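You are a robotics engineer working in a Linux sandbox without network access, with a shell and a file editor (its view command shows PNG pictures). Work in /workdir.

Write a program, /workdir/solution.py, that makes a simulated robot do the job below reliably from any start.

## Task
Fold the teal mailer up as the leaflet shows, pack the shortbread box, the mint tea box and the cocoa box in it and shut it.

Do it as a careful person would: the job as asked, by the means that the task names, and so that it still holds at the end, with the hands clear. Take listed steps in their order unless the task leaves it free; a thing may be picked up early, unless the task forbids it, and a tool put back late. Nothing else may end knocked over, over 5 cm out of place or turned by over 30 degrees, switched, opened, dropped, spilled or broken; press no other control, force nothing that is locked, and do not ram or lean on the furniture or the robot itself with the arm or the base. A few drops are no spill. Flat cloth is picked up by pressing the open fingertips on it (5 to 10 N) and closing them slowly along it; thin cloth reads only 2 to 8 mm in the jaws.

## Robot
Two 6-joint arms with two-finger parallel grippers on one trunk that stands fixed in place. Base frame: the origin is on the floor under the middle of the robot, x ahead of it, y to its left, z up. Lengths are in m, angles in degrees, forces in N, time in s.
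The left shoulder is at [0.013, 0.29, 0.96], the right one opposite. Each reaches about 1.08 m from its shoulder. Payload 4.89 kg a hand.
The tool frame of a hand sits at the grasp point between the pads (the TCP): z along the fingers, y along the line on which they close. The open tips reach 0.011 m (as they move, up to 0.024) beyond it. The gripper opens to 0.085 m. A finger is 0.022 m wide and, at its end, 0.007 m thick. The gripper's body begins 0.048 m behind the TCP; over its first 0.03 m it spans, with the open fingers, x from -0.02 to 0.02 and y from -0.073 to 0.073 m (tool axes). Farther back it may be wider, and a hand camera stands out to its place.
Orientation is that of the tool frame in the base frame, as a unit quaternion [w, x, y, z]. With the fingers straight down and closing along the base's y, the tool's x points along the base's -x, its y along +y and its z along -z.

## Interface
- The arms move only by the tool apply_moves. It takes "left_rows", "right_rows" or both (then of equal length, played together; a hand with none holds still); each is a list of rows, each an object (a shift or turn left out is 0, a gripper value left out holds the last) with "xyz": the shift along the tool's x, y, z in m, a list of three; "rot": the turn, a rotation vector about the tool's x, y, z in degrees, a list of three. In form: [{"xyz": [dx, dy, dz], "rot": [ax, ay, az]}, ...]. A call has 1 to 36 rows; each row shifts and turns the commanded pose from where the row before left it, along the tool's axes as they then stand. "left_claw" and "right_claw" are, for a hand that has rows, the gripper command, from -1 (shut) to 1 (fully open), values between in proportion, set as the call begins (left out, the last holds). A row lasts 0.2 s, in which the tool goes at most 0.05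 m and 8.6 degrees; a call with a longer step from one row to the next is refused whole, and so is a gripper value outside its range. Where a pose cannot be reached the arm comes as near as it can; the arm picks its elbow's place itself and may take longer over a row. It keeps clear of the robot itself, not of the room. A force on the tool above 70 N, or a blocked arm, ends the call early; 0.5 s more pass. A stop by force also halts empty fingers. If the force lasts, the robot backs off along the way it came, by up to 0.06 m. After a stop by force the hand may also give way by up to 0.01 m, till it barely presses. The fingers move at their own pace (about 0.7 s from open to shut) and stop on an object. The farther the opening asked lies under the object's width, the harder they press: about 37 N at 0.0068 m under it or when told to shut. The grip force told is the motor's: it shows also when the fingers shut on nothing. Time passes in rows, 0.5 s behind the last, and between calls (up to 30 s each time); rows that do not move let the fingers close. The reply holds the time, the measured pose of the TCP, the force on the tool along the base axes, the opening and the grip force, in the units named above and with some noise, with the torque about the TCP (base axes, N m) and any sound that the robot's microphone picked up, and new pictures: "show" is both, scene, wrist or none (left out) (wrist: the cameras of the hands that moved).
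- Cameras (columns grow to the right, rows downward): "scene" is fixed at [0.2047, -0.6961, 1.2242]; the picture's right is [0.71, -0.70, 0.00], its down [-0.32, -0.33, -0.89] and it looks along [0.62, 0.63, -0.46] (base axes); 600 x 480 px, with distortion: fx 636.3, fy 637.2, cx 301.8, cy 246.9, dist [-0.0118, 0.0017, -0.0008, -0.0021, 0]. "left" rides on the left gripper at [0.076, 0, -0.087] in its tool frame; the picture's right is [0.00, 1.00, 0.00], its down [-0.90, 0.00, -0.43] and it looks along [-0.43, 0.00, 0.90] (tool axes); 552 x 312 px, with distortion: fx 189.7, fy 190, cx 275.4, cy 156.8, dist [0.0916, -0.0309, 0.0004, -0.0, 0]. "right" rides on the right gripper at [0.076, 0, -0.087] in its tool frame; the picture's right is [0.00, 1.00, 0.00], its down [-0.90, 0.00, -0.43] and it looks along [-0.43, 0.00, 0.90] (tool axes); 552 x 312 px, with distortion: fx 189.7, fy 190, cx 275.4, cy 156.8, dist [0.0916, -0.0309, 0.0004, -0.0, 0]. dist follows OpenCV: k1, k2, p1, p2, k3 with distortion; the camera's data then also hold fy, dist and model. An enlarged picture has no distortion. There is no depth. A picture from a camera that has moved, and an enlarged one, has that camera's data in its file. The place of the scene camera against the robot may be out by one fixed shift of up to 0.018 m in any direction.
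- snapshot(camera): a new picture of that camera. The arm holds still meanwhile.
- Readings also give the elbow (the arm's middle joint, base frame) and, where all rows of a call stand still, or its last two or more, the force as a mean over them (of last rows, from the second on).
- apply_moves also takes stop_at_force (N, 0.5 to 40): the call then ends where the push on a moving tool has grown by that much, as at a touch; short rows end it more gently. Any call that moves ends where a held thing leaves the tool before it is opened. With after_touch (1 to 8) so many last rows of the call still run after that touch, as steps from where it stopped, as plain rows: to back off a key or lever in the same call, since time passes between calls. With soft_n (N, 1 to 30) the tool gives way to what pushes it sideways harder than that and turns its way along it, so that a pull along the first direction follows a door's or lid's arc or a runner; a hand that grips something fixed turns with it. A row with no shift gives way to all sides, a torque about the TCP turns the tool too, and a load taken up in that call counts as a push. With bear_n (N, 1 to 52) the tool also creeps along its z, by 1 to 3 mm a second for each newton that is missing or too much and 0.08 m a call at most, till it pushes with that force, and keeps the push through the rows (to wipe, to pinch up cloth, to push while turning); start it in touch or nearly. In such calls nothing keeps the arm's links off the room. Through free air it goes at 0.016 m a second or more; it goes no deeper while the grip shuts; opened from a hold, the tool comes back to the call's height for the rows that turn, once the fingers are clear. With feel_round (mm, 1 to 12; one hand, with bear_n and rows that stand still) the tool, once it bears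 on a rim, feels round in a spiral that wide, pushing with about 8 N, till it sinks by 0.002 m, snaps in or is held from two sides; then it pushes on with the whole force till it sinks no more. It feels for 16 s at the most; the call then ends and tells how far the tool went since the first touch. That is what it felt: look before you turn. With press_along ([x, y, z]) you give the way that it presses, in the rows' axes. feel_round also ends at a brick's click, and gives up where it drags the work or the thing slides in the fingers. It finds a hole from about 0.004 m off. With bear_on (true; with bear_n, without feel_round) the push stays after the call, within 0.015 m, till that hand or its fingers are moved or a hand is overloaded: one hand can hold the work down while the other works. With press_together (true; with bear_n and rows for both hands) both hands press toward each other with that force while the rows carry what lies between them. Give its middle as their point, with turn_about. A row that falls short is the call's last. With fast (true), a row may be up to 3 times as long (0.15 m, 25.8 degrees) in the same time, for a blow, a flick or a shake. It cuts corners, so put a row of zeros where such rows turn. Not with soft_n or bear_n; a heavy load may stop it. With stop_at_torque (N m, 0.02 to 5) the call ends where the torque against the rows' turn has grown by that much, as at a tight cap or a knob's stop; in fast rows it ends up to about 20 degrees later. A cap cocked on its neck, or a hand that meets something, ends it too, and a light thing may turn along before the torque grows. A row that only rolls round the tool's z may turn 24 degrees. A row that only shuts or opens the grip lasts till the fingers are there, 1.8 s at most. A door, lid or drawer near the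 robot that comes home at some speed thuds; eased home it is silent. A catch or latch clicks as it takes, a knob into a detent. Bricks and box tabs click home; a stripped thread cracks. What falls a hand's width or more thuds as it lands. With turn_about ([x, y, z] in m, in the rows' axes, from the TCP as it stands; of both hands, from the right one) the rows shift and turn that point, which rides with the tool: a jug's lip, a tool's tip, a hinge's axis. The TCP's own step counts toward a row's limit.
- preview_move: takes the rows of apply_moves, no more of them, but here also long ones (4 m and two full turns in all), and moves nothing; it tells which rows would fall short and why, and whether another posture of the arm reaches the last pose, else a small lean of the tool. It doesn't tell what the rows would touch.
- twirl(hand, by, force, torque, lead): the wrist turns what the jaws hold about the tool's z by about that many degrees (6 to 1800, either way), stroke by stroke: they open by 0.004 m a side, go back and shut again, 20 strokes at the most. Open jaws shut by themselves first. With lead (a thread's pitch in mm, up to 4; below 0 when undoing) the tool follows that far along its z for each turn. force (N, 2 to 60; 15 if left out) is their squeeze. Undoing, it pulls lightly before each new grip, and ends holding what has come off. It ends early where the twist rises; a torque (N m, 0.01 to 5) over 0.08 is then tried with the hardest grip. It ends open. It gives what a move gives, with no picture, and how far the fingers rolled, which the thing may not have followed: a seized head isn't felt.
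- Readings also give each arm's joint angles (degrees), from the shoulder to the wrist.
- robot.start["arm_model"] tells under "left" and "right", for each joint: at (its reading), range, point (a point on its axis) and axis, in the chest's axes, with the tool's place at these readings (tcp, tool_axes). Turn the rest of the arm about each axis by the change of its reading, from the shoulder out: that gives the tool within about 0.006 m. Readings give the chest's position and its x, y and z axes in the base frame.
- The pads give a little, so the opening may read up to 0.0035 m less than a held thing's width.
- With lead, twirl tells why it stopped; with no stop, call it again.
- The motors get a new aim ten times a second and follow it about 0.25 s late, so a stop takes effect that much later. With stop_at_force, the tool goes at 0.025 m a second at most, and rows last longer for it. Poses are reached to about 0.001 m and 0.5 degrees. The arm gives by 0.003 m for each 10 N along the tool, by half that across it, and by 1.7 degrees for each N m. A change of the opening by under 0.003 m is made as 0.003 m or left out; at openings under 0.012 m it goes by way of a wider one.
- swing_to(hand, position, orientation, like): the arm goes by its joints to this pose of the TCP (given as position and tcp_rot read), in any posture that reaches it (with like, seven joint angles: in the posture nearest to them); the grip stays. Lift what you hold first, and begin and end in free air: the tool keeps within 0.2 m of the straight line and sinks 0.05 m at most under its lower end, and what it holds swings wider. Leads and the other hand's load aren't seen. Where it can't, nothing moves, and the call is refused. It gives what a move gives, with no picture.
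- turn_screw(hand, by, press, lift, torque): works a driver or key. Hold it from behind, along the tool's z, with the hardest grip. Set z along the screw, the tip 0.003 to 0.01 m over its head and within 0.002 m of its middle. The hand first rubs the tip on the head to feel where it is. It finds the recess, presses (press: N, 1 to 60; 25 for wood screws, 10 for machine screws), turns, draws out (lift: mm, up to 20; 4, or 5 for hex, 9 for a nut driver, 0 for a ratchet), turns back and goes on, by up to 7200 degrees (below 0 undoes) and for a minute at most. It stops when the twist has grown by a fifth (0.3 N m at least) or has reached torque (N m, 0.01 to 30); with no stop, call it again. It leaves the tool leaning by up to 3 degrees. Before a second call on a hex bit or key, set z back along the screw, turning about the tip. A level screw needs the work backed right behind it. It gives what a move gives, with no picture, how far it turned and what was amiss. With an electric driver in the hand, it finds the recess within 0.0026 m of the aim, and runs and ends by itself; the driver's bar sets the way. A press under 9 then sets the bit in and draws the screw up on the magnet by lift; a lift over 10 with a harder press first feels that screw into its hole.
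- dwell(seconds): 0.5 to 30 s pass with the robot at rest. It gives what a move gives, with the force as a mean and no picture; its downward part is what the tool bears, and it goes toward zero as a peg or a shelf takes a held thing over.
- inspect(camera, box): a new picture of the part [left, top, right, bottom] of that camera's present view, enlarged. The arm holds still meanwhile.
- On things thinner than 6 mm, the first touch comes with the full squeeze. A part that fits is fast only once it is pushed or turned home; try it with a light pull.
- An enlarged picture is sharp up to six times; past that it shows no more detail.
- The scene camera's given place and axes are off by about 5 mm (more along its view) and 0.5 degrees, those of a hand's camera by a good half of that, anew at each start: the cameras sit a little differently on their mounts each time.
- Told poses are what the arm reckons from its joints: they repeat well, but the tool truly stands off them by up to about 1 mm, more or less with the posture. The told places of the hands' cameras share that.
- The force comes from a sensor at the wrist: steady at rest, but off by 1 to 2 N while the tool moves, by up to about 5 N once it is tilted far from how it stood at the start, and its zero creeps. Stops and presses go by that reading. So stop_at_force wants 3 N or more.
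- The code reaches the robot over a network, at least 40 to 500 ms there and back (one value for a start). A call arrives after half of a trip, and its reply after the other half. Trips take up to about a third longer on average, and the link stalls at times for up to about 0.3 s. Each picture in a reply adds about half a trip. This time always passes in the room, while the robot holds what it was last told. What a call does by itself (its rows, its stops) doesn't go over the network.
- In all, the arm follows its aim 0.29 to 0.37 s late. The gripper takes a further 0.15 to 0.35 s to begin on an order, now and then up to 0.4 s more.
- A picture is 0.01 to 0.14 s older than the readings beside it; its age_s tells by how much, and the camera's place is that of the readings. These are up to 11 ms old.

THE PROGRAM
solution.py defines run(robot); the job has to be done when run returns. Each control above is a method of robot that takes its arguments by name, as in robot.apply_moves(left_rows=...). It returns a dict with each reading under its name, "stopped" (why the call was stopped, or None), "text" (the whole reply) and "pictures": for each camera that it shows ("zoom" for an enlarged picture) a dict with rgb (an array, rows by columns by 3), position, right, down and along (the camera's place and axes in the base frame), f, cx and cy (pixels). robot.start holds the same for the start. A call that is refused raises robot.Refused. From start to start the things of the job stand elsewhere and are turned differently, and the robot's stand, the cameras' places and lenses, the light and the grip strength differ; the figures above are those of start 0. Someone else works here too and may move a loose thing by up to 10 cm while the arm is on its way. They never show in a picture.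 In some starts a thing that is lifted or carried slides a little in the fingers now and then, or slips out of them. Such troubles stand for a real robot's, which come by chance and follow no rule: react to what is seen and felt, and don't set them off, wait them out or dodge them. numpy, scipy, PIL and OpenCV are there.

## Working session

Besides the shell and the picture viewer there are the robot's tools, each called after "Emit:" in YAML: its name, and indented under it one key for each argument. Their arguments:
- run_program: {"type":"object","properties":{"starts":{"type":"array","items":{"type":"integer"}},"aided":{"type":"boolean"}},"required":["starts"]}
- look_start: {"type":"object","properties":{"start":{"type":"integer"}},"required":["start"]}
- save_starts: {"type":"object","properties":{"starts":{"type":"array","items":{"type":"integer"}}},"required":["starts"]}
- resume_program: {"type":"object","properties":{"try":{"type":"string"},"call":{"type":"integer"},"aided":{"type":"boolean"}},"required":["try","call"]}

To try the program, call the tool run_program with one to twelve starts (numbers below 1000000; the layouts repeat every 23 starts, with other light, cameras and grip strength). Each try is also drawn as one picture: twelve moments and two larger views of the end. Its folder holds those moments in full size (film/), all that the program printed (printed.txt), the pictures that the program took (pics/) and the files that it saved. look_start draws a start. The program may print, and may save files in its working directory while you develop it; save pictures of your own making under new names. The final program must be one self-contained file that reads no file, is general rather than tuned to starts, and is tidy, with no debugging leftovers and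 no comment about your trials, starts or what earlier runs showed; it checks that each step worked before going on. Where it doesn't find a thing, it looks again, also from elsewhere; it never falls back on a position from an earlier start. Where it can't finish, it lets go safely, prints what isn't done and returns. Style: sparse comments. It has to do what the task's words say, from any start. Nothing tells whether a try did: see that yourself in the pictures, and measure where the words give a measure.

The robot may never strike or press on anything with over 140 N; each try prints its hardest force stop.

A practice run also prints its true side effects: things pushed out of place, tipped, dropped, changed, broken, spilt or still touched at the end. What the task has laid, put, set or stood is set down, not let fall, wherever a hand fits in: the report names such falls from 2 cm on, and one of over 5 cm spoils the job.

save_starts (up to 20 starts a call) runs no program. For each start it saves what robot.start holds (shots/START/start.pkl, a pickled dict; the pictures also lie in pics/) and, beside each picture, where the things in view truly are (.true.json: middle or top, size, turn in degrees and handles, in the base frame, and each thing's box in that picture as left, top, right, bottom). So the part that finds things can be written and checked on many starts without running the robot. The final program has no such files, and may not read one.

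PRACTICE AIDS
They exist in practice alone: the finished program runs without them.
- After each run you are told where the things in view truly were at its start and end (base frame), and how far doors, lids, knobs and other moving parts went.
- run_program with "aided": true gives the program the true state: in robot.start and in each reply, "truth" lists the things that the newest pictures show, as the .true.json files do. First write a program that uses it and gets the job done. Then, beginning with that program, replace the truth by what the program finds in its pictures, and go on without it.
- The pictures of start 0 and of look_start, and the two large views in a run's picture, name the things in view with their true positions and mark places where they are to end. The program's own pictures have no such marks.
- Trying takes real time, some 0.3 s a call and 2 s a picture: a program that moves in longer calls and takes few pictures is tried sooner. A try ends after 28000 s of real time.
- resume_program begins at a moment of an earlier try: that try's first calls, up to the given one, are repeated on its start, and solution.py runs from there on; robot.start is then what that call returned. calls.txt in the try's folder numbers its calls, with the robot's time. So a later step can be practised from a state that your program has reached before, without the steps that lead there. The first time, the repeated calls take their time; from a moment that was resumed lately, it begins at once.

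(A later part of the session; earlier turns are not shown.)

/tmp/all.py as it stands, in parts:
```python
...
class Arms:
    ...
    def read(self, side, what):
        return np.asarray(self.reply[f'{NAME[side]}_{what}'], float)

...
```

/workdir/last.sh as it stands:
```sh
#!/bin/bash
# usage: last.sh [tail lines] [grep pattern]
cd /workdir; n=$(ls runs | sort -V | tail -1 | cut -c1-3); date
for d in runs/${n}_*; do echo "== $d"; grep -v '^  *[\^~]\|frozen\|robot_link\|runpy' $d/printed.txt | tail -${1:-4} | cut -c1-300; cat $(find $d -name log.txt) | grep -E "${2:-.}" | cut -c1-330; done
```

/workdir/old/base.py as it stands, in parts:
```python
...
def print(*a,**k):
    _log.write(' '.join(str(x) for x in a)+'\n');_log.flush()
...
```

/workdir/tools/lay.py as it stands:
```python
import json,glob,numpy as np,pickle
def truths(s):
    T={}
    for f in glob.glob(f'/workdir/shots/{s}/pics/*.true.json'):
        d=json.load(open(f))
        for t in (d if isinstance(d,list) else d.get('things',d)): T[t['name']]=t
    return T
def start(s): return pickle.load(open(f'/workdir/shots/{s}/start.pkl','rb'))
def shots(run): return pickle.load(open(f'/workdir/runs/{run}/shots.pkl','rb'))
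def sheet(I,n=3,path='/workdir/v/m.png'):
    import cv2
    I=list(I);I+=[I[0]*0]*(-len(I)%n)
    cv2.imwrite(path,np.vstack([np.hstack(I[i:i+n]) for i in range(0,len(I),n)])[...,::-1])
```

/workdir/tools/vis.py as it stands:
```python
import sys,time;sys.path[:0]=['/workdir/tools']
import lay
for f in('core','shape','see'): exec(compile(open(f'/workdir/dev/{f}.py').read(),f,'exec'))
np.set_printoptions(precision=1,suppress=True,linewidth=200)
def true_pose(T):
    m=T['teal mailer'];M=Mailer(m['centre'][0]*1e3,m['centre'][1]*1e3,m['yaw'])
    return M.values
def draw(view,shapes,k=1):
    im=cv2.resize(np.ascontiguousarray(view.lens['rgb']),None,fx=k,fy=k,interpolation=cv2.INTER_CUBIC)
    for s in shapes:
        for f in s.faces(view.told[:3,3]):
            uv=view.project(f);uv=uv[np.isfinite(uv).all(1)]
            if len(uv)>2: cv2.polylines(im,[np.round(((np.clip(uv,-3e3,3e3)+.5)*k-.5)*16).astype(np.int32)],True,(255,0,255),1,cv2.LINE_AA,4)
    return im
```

```bash
cd /workdir && ./last.sh 3 | cut -c1-260 | grep -v "^chest\|joints allow\|elbow" | sed 's/tilt 0 //; s/ [lr]\([fb]e\|ow\|iw\|wt\)=[0-9]*\/[0-9?]*//g; s/  */ /g'
```

```text
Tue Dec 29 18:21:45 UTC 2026
== runs/039_start5
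 522.1 locate [650.9, -40.5, -89.1] err [0.9, 0.5, -0.1] bw=88 l=-8/-10 fw=89/90 rbe=90 lbe=90 0.96
 522.1 TRUE off [0. 0.] -0.0 | l=-10 | L [0. 2. 0.] 85 R [-0. 0. -2.] 85 
 537.0 flap forked off [0. 0.] -0.0 | bw=90 l=-10 | L [-4. -6. 31.] 22 R [-1. 1. -2.] 18 
 543.7 flap over off [0. 0.] -0.0 | bw=88 l=-23 tf=92 | L [-3. -5. 30.] 22 R [-2. -0. 2.] 18 
 552.2 flap off [0. 0.] -0.0 | bw=89 l=-12 | L [-3. -5. 30.] 22 R [-0. 1. -0.] 45 
 559.0 locate [651.0, -41.1, -88.9] err [1.0, -0.1, 0.1] bw=89/89? l=-12/-12 fw=88/90 rbe=90 lbe=90 tf=48/47 0.94
 559.0 TRUE off [0. 0.] -0.0 | l=-12 tf=47 | L [-0. 1. 0.] 85 R [ 0. 0. -1.] 85 
 576.3 wing 90 off [0. 0.] -0.0 | bw=91 l=-4 rlw=91 tf=47 | L [-2. -6. 30.] 22 R [ 1. 3. -4.] 49 
 578.6 wing in off [0. 0.] -0.0 | bw=90 l=-11 rlw=142 tf=47 | L [-2. -6. 31.] 22 R [-1. 1. -3.] 48 
 586.2 wing over off [0. 0.] -0.0 | bw=89 l=-12 rlw=162 tf=47 | L [-2. -6. 30.] 22 R [-1. 1. -2.] 15 
 595.3 wing off [0. 0.] -0.0 | bw=89 l=-12 rlw=96 | L [-2. -3. 30.] 22 R [ 0. 0. -0.] 68 
 601.4 locate [651.4, -41.1, -89.1] err [1.4, -0.1, -0.1] bw=89/89? l=-12/-12 fw=88/90 rbe=90 lbe=90 tf=48/47 rlw=95/96 0.92
 601.4 TRUE off [0. 0.] -0.0 | l=-12 rlw=96 tf=47 | L [0. 1. 1.] 85 R [ 0. 0. -2.] 85 
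 620.0 wing 90 off [0. 0.] -0.0 | bw=91 llw=89 l=-4 rlw=96 | L [-4. 4. -2.] 48 R [ 2. -5. 30.] 21 
 622.3 wing in off [0. 0.] -0.0 | bw=90 llw=142 l=-10 tf=47 | L [-2. 2. -1.] 48 R [ 2. -5. 30.] 21 
 629.9 wing over off [0. 0.] -0.0 | bw=90 llw=164 l=-11 tf=47 | L [-1. 4. 0.] 14 R [ 2. -5. 30.] 21 
 638.9 wing off [0. 0.] -0.0 | bw=90 llw=97 l=-11 rlw=96 | L [-0. 2. 1.] 69 R [ 2. -4. 30.] 21 
 645.0 locate [651.5, -41.6, -89.0] err [1.5, -0.6, 0.0] bw=91/90? l=-13/-11 fw=88/90 rbe=90 lbe=90 tf=49/47 rlw=95/96 llw=96/97 0.88
 645.0 TRUE off [0. 0.] -0.0 | llw=97 l=-11 rlw=96 tf=47 | L [0. 0. 0.] 85 R [-0. -0. -1.] 85 
 650.2 shortbread [888.73, -579.12, -170.38] h 30.0 q 0.93 err [-0.3, -0.1, 0.6]
 656.8 gripped 44.7 5.9
 659.0 carried 42.1 0.0 [0.3, -0.1, 0.0] stopped in row 7 (right hand): the held thing left the tool; the commanded pose is now the measured one
 669.2 shortbread [884.06, -571.52, 10.7] h 30.0 q 0.93 err [-1.9, 1.5, 1.7]
 672.7 shortbread [885.43, -573.85, 9.58] h 30.0 q 0.97 err [-0.6, -0.8, 0.6]
 678.9 gripped 44.7 7.3
 687.1 carried 44.7 8.1 [-0.6, -0.3, -0.7] None
 692.2 lowered False [-0.2, 0.5, -0.7]
 694.2 set down 0.2 44.7 7.7
 702.9 locate [651.5, -41.6, -88.8] err [1.5, -0.6, 0.2] bw=92/90? l=-14/-11 fw=89/90 tf=49/47 rlw=95/96 llw=97/97 0.84
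 702.9 TRUE off [0. 0.] -0.0 | llw=97 l=-11 rlw=96 tf=47 | L [-0. 1. 0.] 85 R [ 0. 0. -1.] 85 
PACKED shortbread [46. 1.2 18. ] 0.0
 707.7 mint tea [883.12, 379.67, 143.82] h 36.0 q 1.0 err [0.1, 0.7, -0.2]
 713.7 gripped 44.7 6.0
 721.0 carried 44.7 5.6 [0.6, 0.1, 0.1] None
 726.1 lowered False [1.0, -0.3, -0.7]
 728.0 set down 0.8 44.7 5.2
 736.5 locate [651.7, -39.9, -89.0] err [1.7, 0.1, -0.0] bw=91/90? l=-14/-11 fw=88/90 tf=48/47 rlw=96/96 llw=97/97 0.88
 736.5 TRUE off [ 0. -0.] -0.0 | llw=97 l=-11 rlw=96 tf=47 | L [-1. 2. -0.] 85 R [-0. -0. -1.] 85 
PACKED mint tea [-48. 1.8 21. ] 0.0
 742.3 cocoa [802.89, -459.1, -167.06] h 34.0 q 1.0 err [-0.1, -0.1, -0.1]
 748.9 gripped 59.5 6.0
 750.9 carried 57.2 0.0 [0.3, -0.7, -0.5] stopped in row 6 (right hand): the held thing left the tool; the commanded pose is now the measured one
 759.4 cocoa [795.17, -449.04, 18.69] h 34.0 q 1.0 err [0.2, -1.0, -0.3]
 763.1 cocoa [794.49, -448.55, 19.07] h 34.0 q 1.0 err [-0.5, -0.6, 0.1]
 769.1 gripped 59.5 5.2
 777.0 carried 59.5 5.3 [0.4, -0.8, -1.0] None
 780.8 lowered True [0.3, -0.8, -1.0]
 782.6 set down 24.71 59.5 5.7
 791.4 locate [652.9, -36.2, -87.6] err [1.9, -0.2, 0.4] bw=91/90? l=-14/-11 fw=88/90 tf=48/47 rlw=96/96 llw=97/97 0.89
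 791.4 TRUE off [0. 0.] 0.0 | llw=97 l=-11 rlw=96 tf=47 | L [0. 1. 0.] 85 R [ 0. 0. -1.] 85 
PACKED cocoa [ -0.3 -10. 38. ] 0.0
 804.7 lid 60 off [0. 0.] 0.0 | bw=91 llw=97 l=28 rlw=96 tf=47 | L [-3. -4. 26.] 21 R [-0. 2. 0.] 64 
 806.8 lid 42 off [0. 0.] 0.0 | bw=91 llw=97 l=46 rlw=96 tf=47 | L [-3. -5. 26.] 21 R [0. 2. 2.] 64 
 810.6 lid off off [0. 0.] 0.0 | bw=91 llw=97 l=22 rlw=96 tf=47 | L [-3. -4. 26.] 21 R [-0. 1. -0.] 64 
 816.9 wedged off [0. 0.] 0.0 | llw=97 l=58 rlw=96 tf=104 | L [-2. -4. 26.] 21 R [ 1. -3. 2.] 65 
 819.0 entered off [0. 0.] 0.0 | llw=97 l=63 rlw=96 tf=105 | L [-2. -4. 26.] 21 R [-0. -2. 4.] 66 
 822.5 down off [0. 0.] 0.0 | bw=91 llw=97 l=88 rlw=96 tf=92 | L [-2. -4. 26.] 21 R [1. 3. 4.] 65 
 831.9 released off [0. 0.] 0.0 | bw=91 llw=97 l=88 rlw=96 tf=92 | L [-2. -3. 26.] 21 R [ 1. -0. -0.] 64 
 842.6 locate [652.8, -36.5, -87.8] err [1.8, -0.5, 0.2] bw=92/91 l=91/88 fw=88/89 tf=90/92 rlw=96/96 llw=97/97 0.95
 842.6 TRUE off [0. 0.] 0.0 | bw=91 llw=97 l=88 rlw=96 tf=92 | L [-0. 1. 0.] 85 R [ 0. 1. -1.] 85 
```

View /workdir/runs/039_start5/film.png

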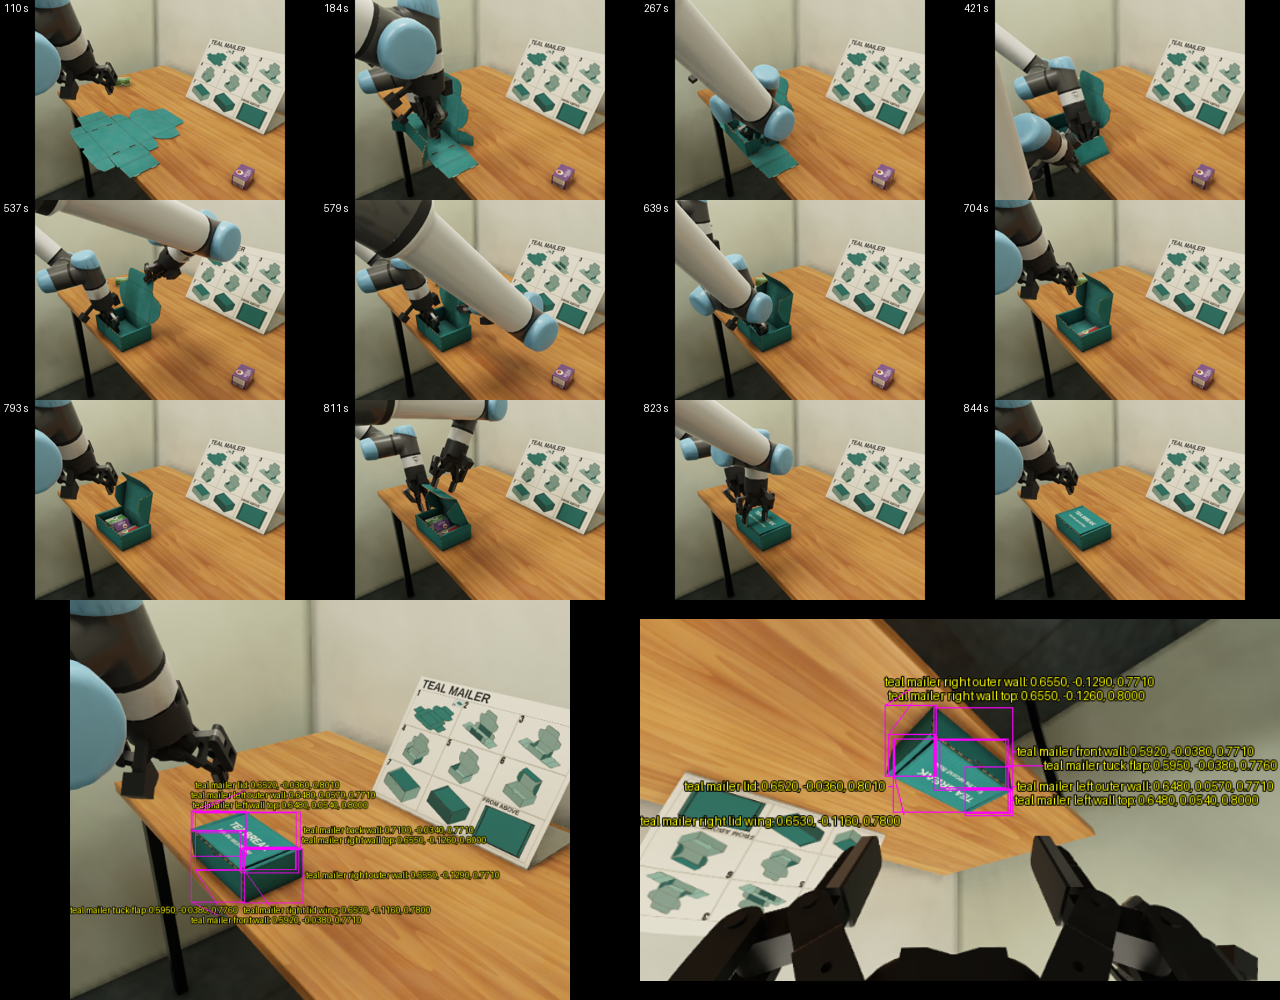

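```bash
cd /workdir && python3 - <<'E'
exec(open('tools/vis.py').read())
S=lay.shots('039_start5')
I=[]
for i,s in enumerate(S):
    if s.get('peek') or s['t']>785 and s['t']<795:
        print(i,s['name'],round(s['t']),s.get('w'),s['truth']['cocoa box'] if s['t']>770 else '')
        I.append(np.ascontiguousarray(s['pic']['rgb']))
lay.sheet([i for i in I[2:]][-8:],2)
E
```

```text
9 right 657 44.699999999999996 
15 right 679 44.699999999999996 
16 right 687 44.699999999999996 
20 left 714 44.699999999999996 
21 left 721 44.699999999999996 
25 right 749 59.5 
31 right 769 59.5 
32 right 777 59.5 {'name': 'cocoa box', 'centre': [0.638, -0.039, 0.833], 'size': [0.06, 0.042, 0.034], 'yaw': 1.0, 'tilt': 0, 'foot_top_z': [0.816, 0.85]}
33 right 791 None {'name': 'cocoa box', 'centre': [0.641, -0.036, 0.778], 'size': [0.06, 0.042, 0.034], 'yaw': 2.0, 'tilt': 32, 'foot_top_z': [0.752, 0.803]}
34 left 791 None {'name': 'cocoa box', 'centre': [0.641, -0.036, 0.778], 'size': [0.06, 0.042, 0.034], 'yaw': 2.0, 'tilt': 32, 'foot_top_z': [0.752, 0.803]}
```

View /workdir/v/m.png

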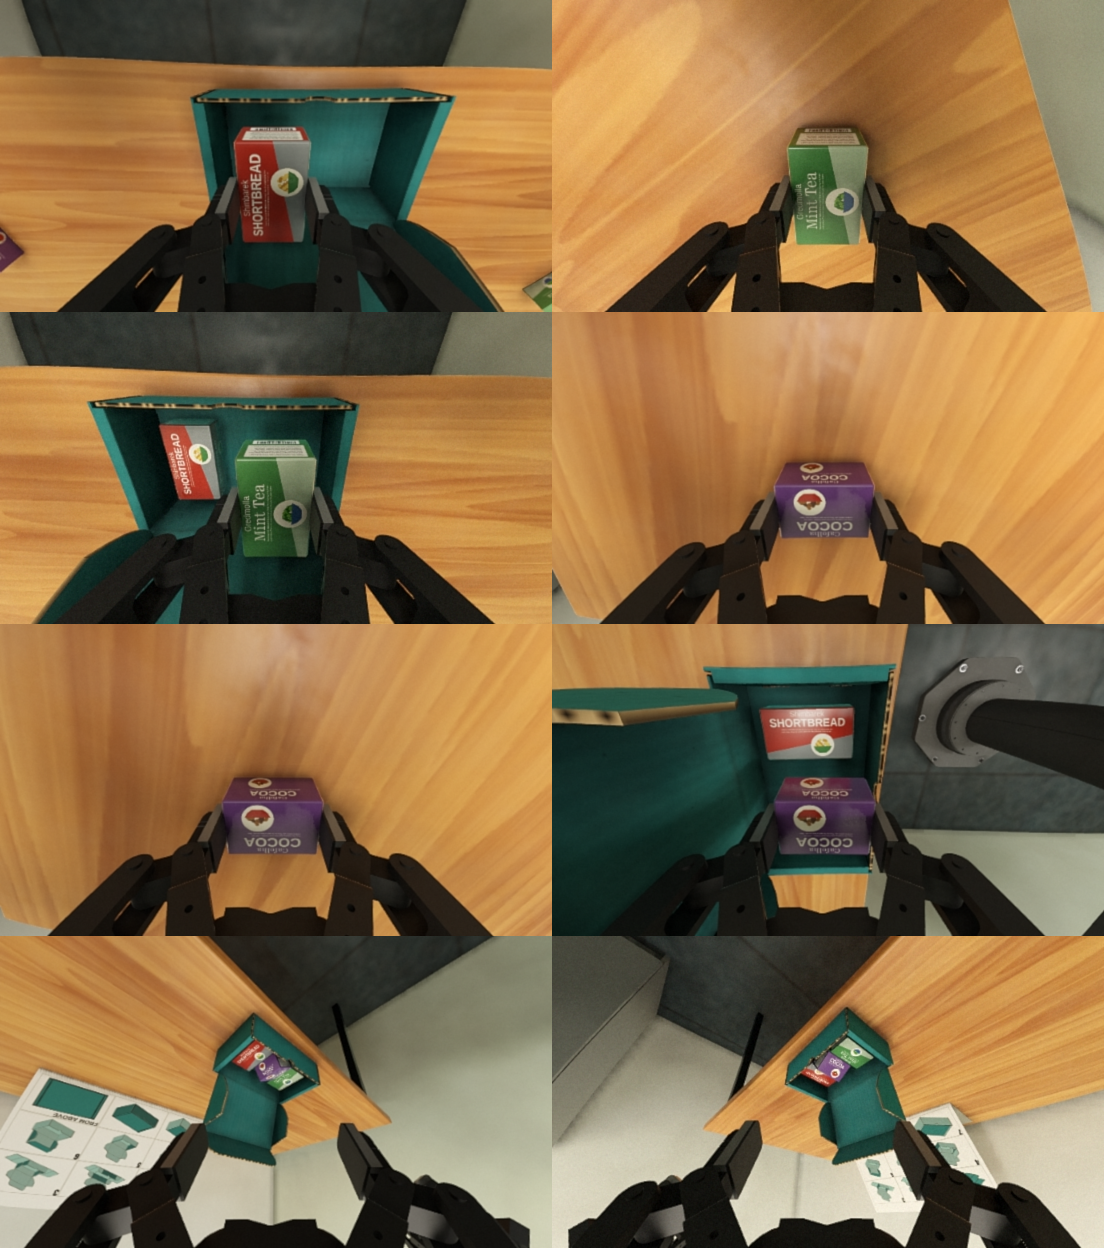

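```bash
cd /workdir; ls; ls dev tools; wc -l dev/*.py; cat mk.sh last.sh
```

```text
dev
last.sh
mk.sh
old
pics
runs
shots
solution.py
start0
sur
tools
v
dev:
cal.py
core.py
dbg.py
eyes.py
fold.py
port.py
see.py
shape.py
shut.py
t1.py
t2.py
t3.py
t4.py
t5.py
t6.py

tools:
cal.py
cam.py
ed.py
geo.py
lay.py
margins.py
pics.py
plan.py
tv1.py
tv2.py
vis.py
    1 dev/cal.py
  210 dev/core.py
   94 dev/dbg.py
   96 dev/eyes.py
  164 dev/fold.py
  243 dev/port.py
  185 dev/see.py
  102 dev/shape.py
   85 dev/shut.py
   11 dev/t1.py
    8 dev/t2.py
   15 dev/t3.py
    5 dev/t4.py
   33 dev/t5.py
   22 dev/t6.py
 1274 total
#!/bin/bash
cd /workdir; for f in "$@"; do cat dev/$f.py; done > solution.py; python3 -c "import ast;ast.parse(open('solution.py').read())"
#!/bin/bash
# usage: last.sh [tail lines] [grep pattern]
cd /workdir; n=$(ls runs | sort -V | tail -1 | cut -c1-3); date
for d in runs/${n}_*; do echo "== $d"; grep -v '^  *[\^~]\|frozen\|robot_link\|runpy' $d/printed.txt | tail -${1:-4} | cut -c1-300; cat $(find $d -name log.txt) | grep -E "${2:-.}" | cut -c1-330; done
```

```bash
cd /workdir; cat dev/core.py dev/shape.py
```

```text
"""Folds the teal mailer at the table's edge, packs the three boxes and shuts it.

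Lengths are in mm, angles in degrees. The mailer's frame has X to the right, Y toward the lid and Z up.
A side is +1 (right) or -1 (left); moves are written for the right side and mirrored.
"""
from itertools import product

import cv2
import numpy as np
from scipy.optimize import least_squares
from scipy.spatial.distance import cdist
from scipy.spatial.transform import Rotation

RIGHT, LEFT = 1, -1
NAME = {RIGHT: 'right', LEFT: 'left'}
X, Y, Z = np.eye(3)
SHUT, OPEN = 0.0, 85.0


class Failed(Exception):
    pass


# ---------------------------------------------------------------- geometry

def sin(a):
    return np.sin(np.radians(a))


def cos(a):
    return np.cos(np.radians(a))


def wrap(a, period=360):
    return (a + period / 2) % period - period / 2


def turn(axis, angle):
    return Rotation.from_rotvec(np.asarray(axis, float) * np.radians(angle)).as_matrix()


def pose(p, R=np.eye(3)):
    T = np.eye(4)
    T[:3, :3], T[:3, 3] = R, p
    return T


def flat_pose(x, y, yaw, z=0.0):
    return pose((x, y, z), turn(Z, yaw))


def yaw_of(T):
    return np.degrees(np.arctan2(T[1, 0], T[0, 0]))


def apply(T, points):
    return np.asarray(points, float) @ T[:3, :3].T + T[:3, 3]


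def shifted(T, dx=0.0, dy=0.0, dz=0.0):
    return pose(T[:3, 3] + (dx, dy, dz), T[:3, :3])


def withdrawn(T, by):
    return T @ pose((0, 0, -by))


def blend(A, B, t):
    spin = Rotation.from_matrix(A[:3, :3].T @ B[:3, :3]).as_rotvec()
    return pose(A[:3, 3] + (B[:3, 3] - A[:3, 3]) * t, A[:3, :3] @ Rotation.from_rotvec(spin * t).as_matrix())


def apart(A, B):
    return np.linalg.norm(A[:3, 3] - B[:3, 3]), np.degrees(Rotation.from_matrix(A[:3, :3].T @ B[:3, :3]).magnitude())


def tip_reach(width):
    return np.interp(width, [0, 22, 45, 66, 85], [24, 23.5, 21.5, 17, 11])


def hand(point, tilt=0.0, heading=90.0, camera=-90.0, width=SHUT, corner=(0, 0)):
    """Tool pose with the fingertips (or a corner of them, in tool x and y) at point.

    The fingers point down with the camera toward the azimuth `camera`, then tilt to point toward `heading`.
    """
    R = turn((sin(heading), -cos(heading), 0), tilt) @ turn(Z, camera) @ np.diag([1.0, -1, -1])
    return pose(np.asarray(point, float) - R @ (*corner, tip_reach(width)), R)


def mirrored(T, side):
    return np.diag([side, 1.0, 1, 1]) @ T @ np.diag([1.0, side, 1, 1])


# ---------------------------------------------------------------- arms

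JOINT_LOW = np.array([-170, -95, 12, -64, 8, -172])
JOINT_HIGH = np.array([170, 110, 160, 270, 170, 172])


def solve_arm(side, T):
    """Joint angles and the points from shoulder to wrist, or None where the pose is out of reach."""
    flip = np.diag([1.0, side, 1])
    R, shoulder = flip @ T[:3, :3] @ flip, np.array([60.0, -420, 960])
    wrist = flip @ T[:3, 3] - 242 * R[:, 2] - shoulder
    q1 = np.degrees(np.arctan2(wrist[1], wrist[0]) - np.arcsin(min(1, 134 / np.hypot(*wrist[:2]))))
    A = turn(Z, q1)
    along, wrist = A.T @ R[:, 2], A.T @ wrist
    q5 = np.degrees(np.arccos(np.clip(along[1], -1, 1)))
    pitch = np.degrees(np.arctan2(-along[0], -along[2]))
    fore = wrist - 100 * np.array([cos(pitch), 0, -sin(pitch)])
    bend = (fore[0] ** 2 + fore[2] ** 2 - 425 ** 2 - 392 ** 2) / (2 * 425 * 392)
    if abs(bend) > 1:
        return None
    q3 = np.degrees(np.arccos(bend))
    q2 = np.degrees(np.arctan2(fore[0], fore[2]) - np.arctan2(392 * sin(q3), 425 + 392 * cos(q3)))
    across = (A @ turn(Y, pitch) @ turn(-X, q5)).T @ R[:, 0]
    q = np.array([q1, q2, q3, (q2 + q3 - pitch + 76) % 360 - 76, q5, np.degrees(np.arctan2(across[2], -across[0]))])
    if (q < JOINT_LOW).any() or (q > JOINT_HIGH).any():
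        return None
    points = np.array([(425 * sin(q2), 7, 425 * cos(q2)), (fore[0], 7, fore[2]), fore, wrist])
    return q, (points @ A.T + shoulder) @ flip


def arm_gap(right, left):
    """Least distance between the middle lines of the two arms, from the elbows to the fingertips."""
    chains = [np.vstack([solve_arm(side, T)[1], T[:3, 3]]) for side, T in ((RIGHT, right), (LEFT, left))]
    return cdist(*(np.linspace(chain[:-1], chain[1:], 10).reshape(-1, 3) for chain in chains)).min()


def between(A, B, step=45.0):
    count = max(1, int(np.ceil(max(np.divide(apart(A, B), (step, 8.2))))))
    return [blend(A, B, (k + 1) / count) for k in range(count)]


class Arms:
    def __init__(self, robot):
        self.robot = robot
        self.reply = robot.start
        self.aim = {side: self.measured(side) for side in NAME}
        self.y_range = (-np.inf, np.inf)

    def read(self, side, what):
        return np.asarray(self.reply[f'{NAME[side]}_{what}'], float)

    def measured(self, side):
        return pose(self.read(side, 'position') * 1000, Rotation.from_quat(np.roll(self.read(side, 'tcp_rot'), -1)).as_matrix())

    def width(self, side):
        return float(self.read(side, 'grip_width')) * 1000

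    def force(self, side):
        return self.read(side, 'ft_force')

    def holds(self, side):
        return self.read(side, 'grasp_force') > 3

    def reaches(self, side, poses):
        low, high = self.y_range
        return all(arm is not None and low < arm[1][:, 1].min() and arm[1][:, 1].max() < high for arm in (solve_arm(side, T) for T in poses))

    def plan(self, paths, step, rest):
        track = {side: [self.aim[side]] for side in paths}
        for i in range(max(map(len, paths.values()))):
            legs = {side: (track[side][-1], path[min(i, len(path) - 1)]) for side, path in paths.items()}
            count = max(1, *(int(np.ceil(max(np.divide(apart(*leg), (step, 8.2))) - 1e-6)) for leg in legs.values()))
            for side, leg in legs.items():
                track[side] += [blend(*leg, (k + 1) / count) for k in range(count)]
        return {side: poses + poses[-1:] * rest for side, poses in track.items()}

    def move(self, paths, widths=None, step=45.0, rest=0, **options):
        """Plays the paths (lists of poses by side) together; returns True where a call was stopped."""
        track = self.plan(paths, step, rest)
        for side, poses in track.items():
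            if not self.reaches(side, poses[1:]):
                raise Failed(f'the {NAME[side]} hand cannot reach {poses[-1][:3, 3].round()}')
        total = len(next(iter(track.values()))) - 1
        for first in range(0, total, 36):
            last, call = min(first + 36, total), dict(options)
            for side, poses in track.items():
                steps = [np.linalg.inv(poses[i]) @ poses[i + 1] for i in range(first, last)]
                call[NAME[side] + '_rows'] = [{'xyz': (D[:3, 3] / 1000).tolist(),
                                               'rot': Rotation.from_matrix(D[:3, :3]).as_rotvec(degrees=True).tolist()} for D in steps]
                if widths and side in widths and first == 0:
                    call[NAME[side] + '_claw'] = float(np.clip(widths[side] / 42.5 - 1, -1, 1))
            self.reply = self.robot.apply_moves(**call)
            stopped = bool(self.reply['stopped']) or 'out of reach' in self.reply['text']
            for side in track:
                adrift = apart(track[side][last], self.measured(side))[0] > 2 and np.linalg.norm(self.force(side)) < 6
                self.aim[side] = self.measured(side) if stopped or adrift or 'bear_n' in options else track[side][last]
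            if stopped:
                return True
        return False

    def go(self, paths, widths=None, **options):
        if self.move(paths, widths, **options) and 'held thing' in (self.reply['stopped'] or ''):
            self.move({side: path[-1:] for side, path in paths.items()}, **options)
        elif self.reply['stopped'] or 'out of reach' in self.reply['text']:
            raise Failed(self.reply['stopped'] or next(line for line in self.reply['text'].splitlines() if 'out of reach' in line))

    def grip(self, side, width):
        self.move({side: [self.aim[side]]}, {side: width}, rest=2)

    def bear(self, side, force):
        """Presses straight down and keeps pressing while the other hand works."""
        down = self.aim[side][:3, :3].T @ -Z
        self.move({side: [self.aim[side]]}, rest=4, bear_n=force, bear_on=True, press_along=down.tolist())

    def dwell(self, seconds):
        self.reply = self.robot.dwell(seconds=seconds)



# ---------------------------------------------------------------- shapes

TABLE_Z, CARD = 740.0, 3.0
WALL_Y, SIDE_X, TOP_X, EAR_X, WING_X = 58.9, 93.2, 152.2, 89.8, 82.0
LID_Z, LID_LENGTH, RIM_Z = 60.5, 114.3, 62.0
FRONT, BACK = -1, 1
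BOXES = {'shortbread': (80, 45, 30), 'mint tea': (75, 45, 36), 'cocoa': (60, 42, 34)}


def rectangle(left, right, near, far):
    return [(left, near), (right, near), (right, far), (left, far)]


def outline(corners, spacing=5.0):
    corners = np.c_[corners, np.zeros(len(corners))]
    return np.vstack([a + np.outer((np.arange(count) + 0.5) / count, b - a) for a, b in zip(corners, np.roll(corners, -1, 0))
                      for count in [int(np.linalg.norm(b - a) / spacing) + 1]])


def blank_panels():
    """Parent, a point on the crease, crease axis and corners of each panel of the flat blank."""
    flap = [(77.5, 232.2), (77.5, 263), (75.8, 271.4), (71, 278.5), (63.9, 283.3), (55.5, 285)]
    ear = [(90, 61.5), (142, 61.5), (145, 65), (145, 100), (120, 113.5), (90, 116)]
    wing = [(82, 226.5), (132, 208), (132, 169), (123, 153), (115, 141), (108, 134), (97, 125.5), (90, 123), (82, 121.5)]
    panels = {'floor': (None, (0, 0), X, rectangle(-SIDE_X, SIDE_X, -WALL_Y, WALL_Y)),
              'front': ('floor', (0, -WALL_Y), -X, rectangle(-90, 90, -117.3, -WALL_Y)),
              'back': ('floor', (0, WALL_Y), X, rectangle(-90, 90, WALL_Y, 117.9)),
              'lid': ('back', (0, 117.9), X, rectangle(-82.5, 82.5, 117.9, 232.2)),
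              'flap': ('lid', (0, 232.2), X, flap + [(-x, y) for x, y in flap[::-1]])}
    for side in NAME:
        for name, parent, crease, corners in (
                (('ear', side, FRONT), 'front', EAR_X, np.multiply(ear, (1, -1))), (('ear', side, BACK), 'back', EAR_X, ear),
                (('wing', side), 'lid', WING_X, wing),
                (('outer', side), 'floor', SIDE_X, rectangle(SIDE_X, TOP_X, -60.3, 60.3)),
                (('top', side), ('outer', side), TOP_X, rectangle(TOP_X, 159.1, -56, 56)),
                (('inner', side), ('top', side), 159.1, [(159.1, -56), (217, -53), (217, 53), (159.1, 56)])):
            panels[name] = (parent, (side * crease, 0), -side * Y, np.multiply(corners, (side, 1)))
    return panels


PANELS = blank_panels()
OUTLINES = {name: outline(panel[3]) for name, panel in PANELS.items()}
BLANK = np.vstack(list(OUTLINES.values()))


class Shape:
    """Flat faces on the table, of which the first so many show clearly. The values are x, y, yaw and any crease angles."""
    half_thickness, clear = 0.0, None

    @property
    def frame(self):
        return flat_pose(*self.values[:3], TABLE_Z)

    def faces(self, eye):
        """Outline of each face in the base frame, on the side that is turned to the eye."""
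        return [apply(T, points) + T[:3, 2] * self.half_thickness * np.sign(T[:3, 2] @ (eye - T[:3, 3])) for T, points in self.placed()]


class Mailer(Shape):
    colour, half_thickness = 'teal', CARD / 2

    def __init__(self, x, y, yaw):
        self.values, self.creases = np.array([x, y, yaw], float), []

    def angle(self, name):
        return self.values[3 + self.creases.index(name)] if name in self.creases else 0.0

    def expect(self, name, angle):
        if name not in self.creases:
            self.creases.append(name)
            self.values = np.append(self.values, 0.0)
        self.values[3 + self.creases.index(name)] = angle

    def placed(self):
        poses = {None: shifted(self.frame, dz=CARD / 2)}
        for name, (parent, crease, axis, _) in PANELS.items():
            poses[name] = poses[parent]
            if name in self.creases:
                R, point = turn(axis, self.angle(name)), np.array([*crease, 0])
                poses[name] = poses[parent] @ pose(point - R @ point, R)
        return [(poses[name], OUTLINES[name]) for name in PANELS]


class Box(Shape):
    clear = 1

    def __init__(self, name, size, x, y, yaw=0.0):
        self.colour, self.size, self.values = name, np.array(size, float), np.array([x, y, yaw], float)
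        self.sides = []
        for axis in range(3):
            R = np.roll(np.eye(3), axis, 0)
            a, b, c = R.T @ self.size / 2
            self.sides += [(pose(R[:, 2] * c * end + Z * size[2] / 2, R), outline(rectangle(-a, a, -b, b), 3)) for end in (1, -1)]

    def placed(self):
        frame = self.frame
        return [(frame @ T, points) for T, points in self.sides]

    def footprint(self):
        return apply(*self.placed()[0])[:, :2]
```

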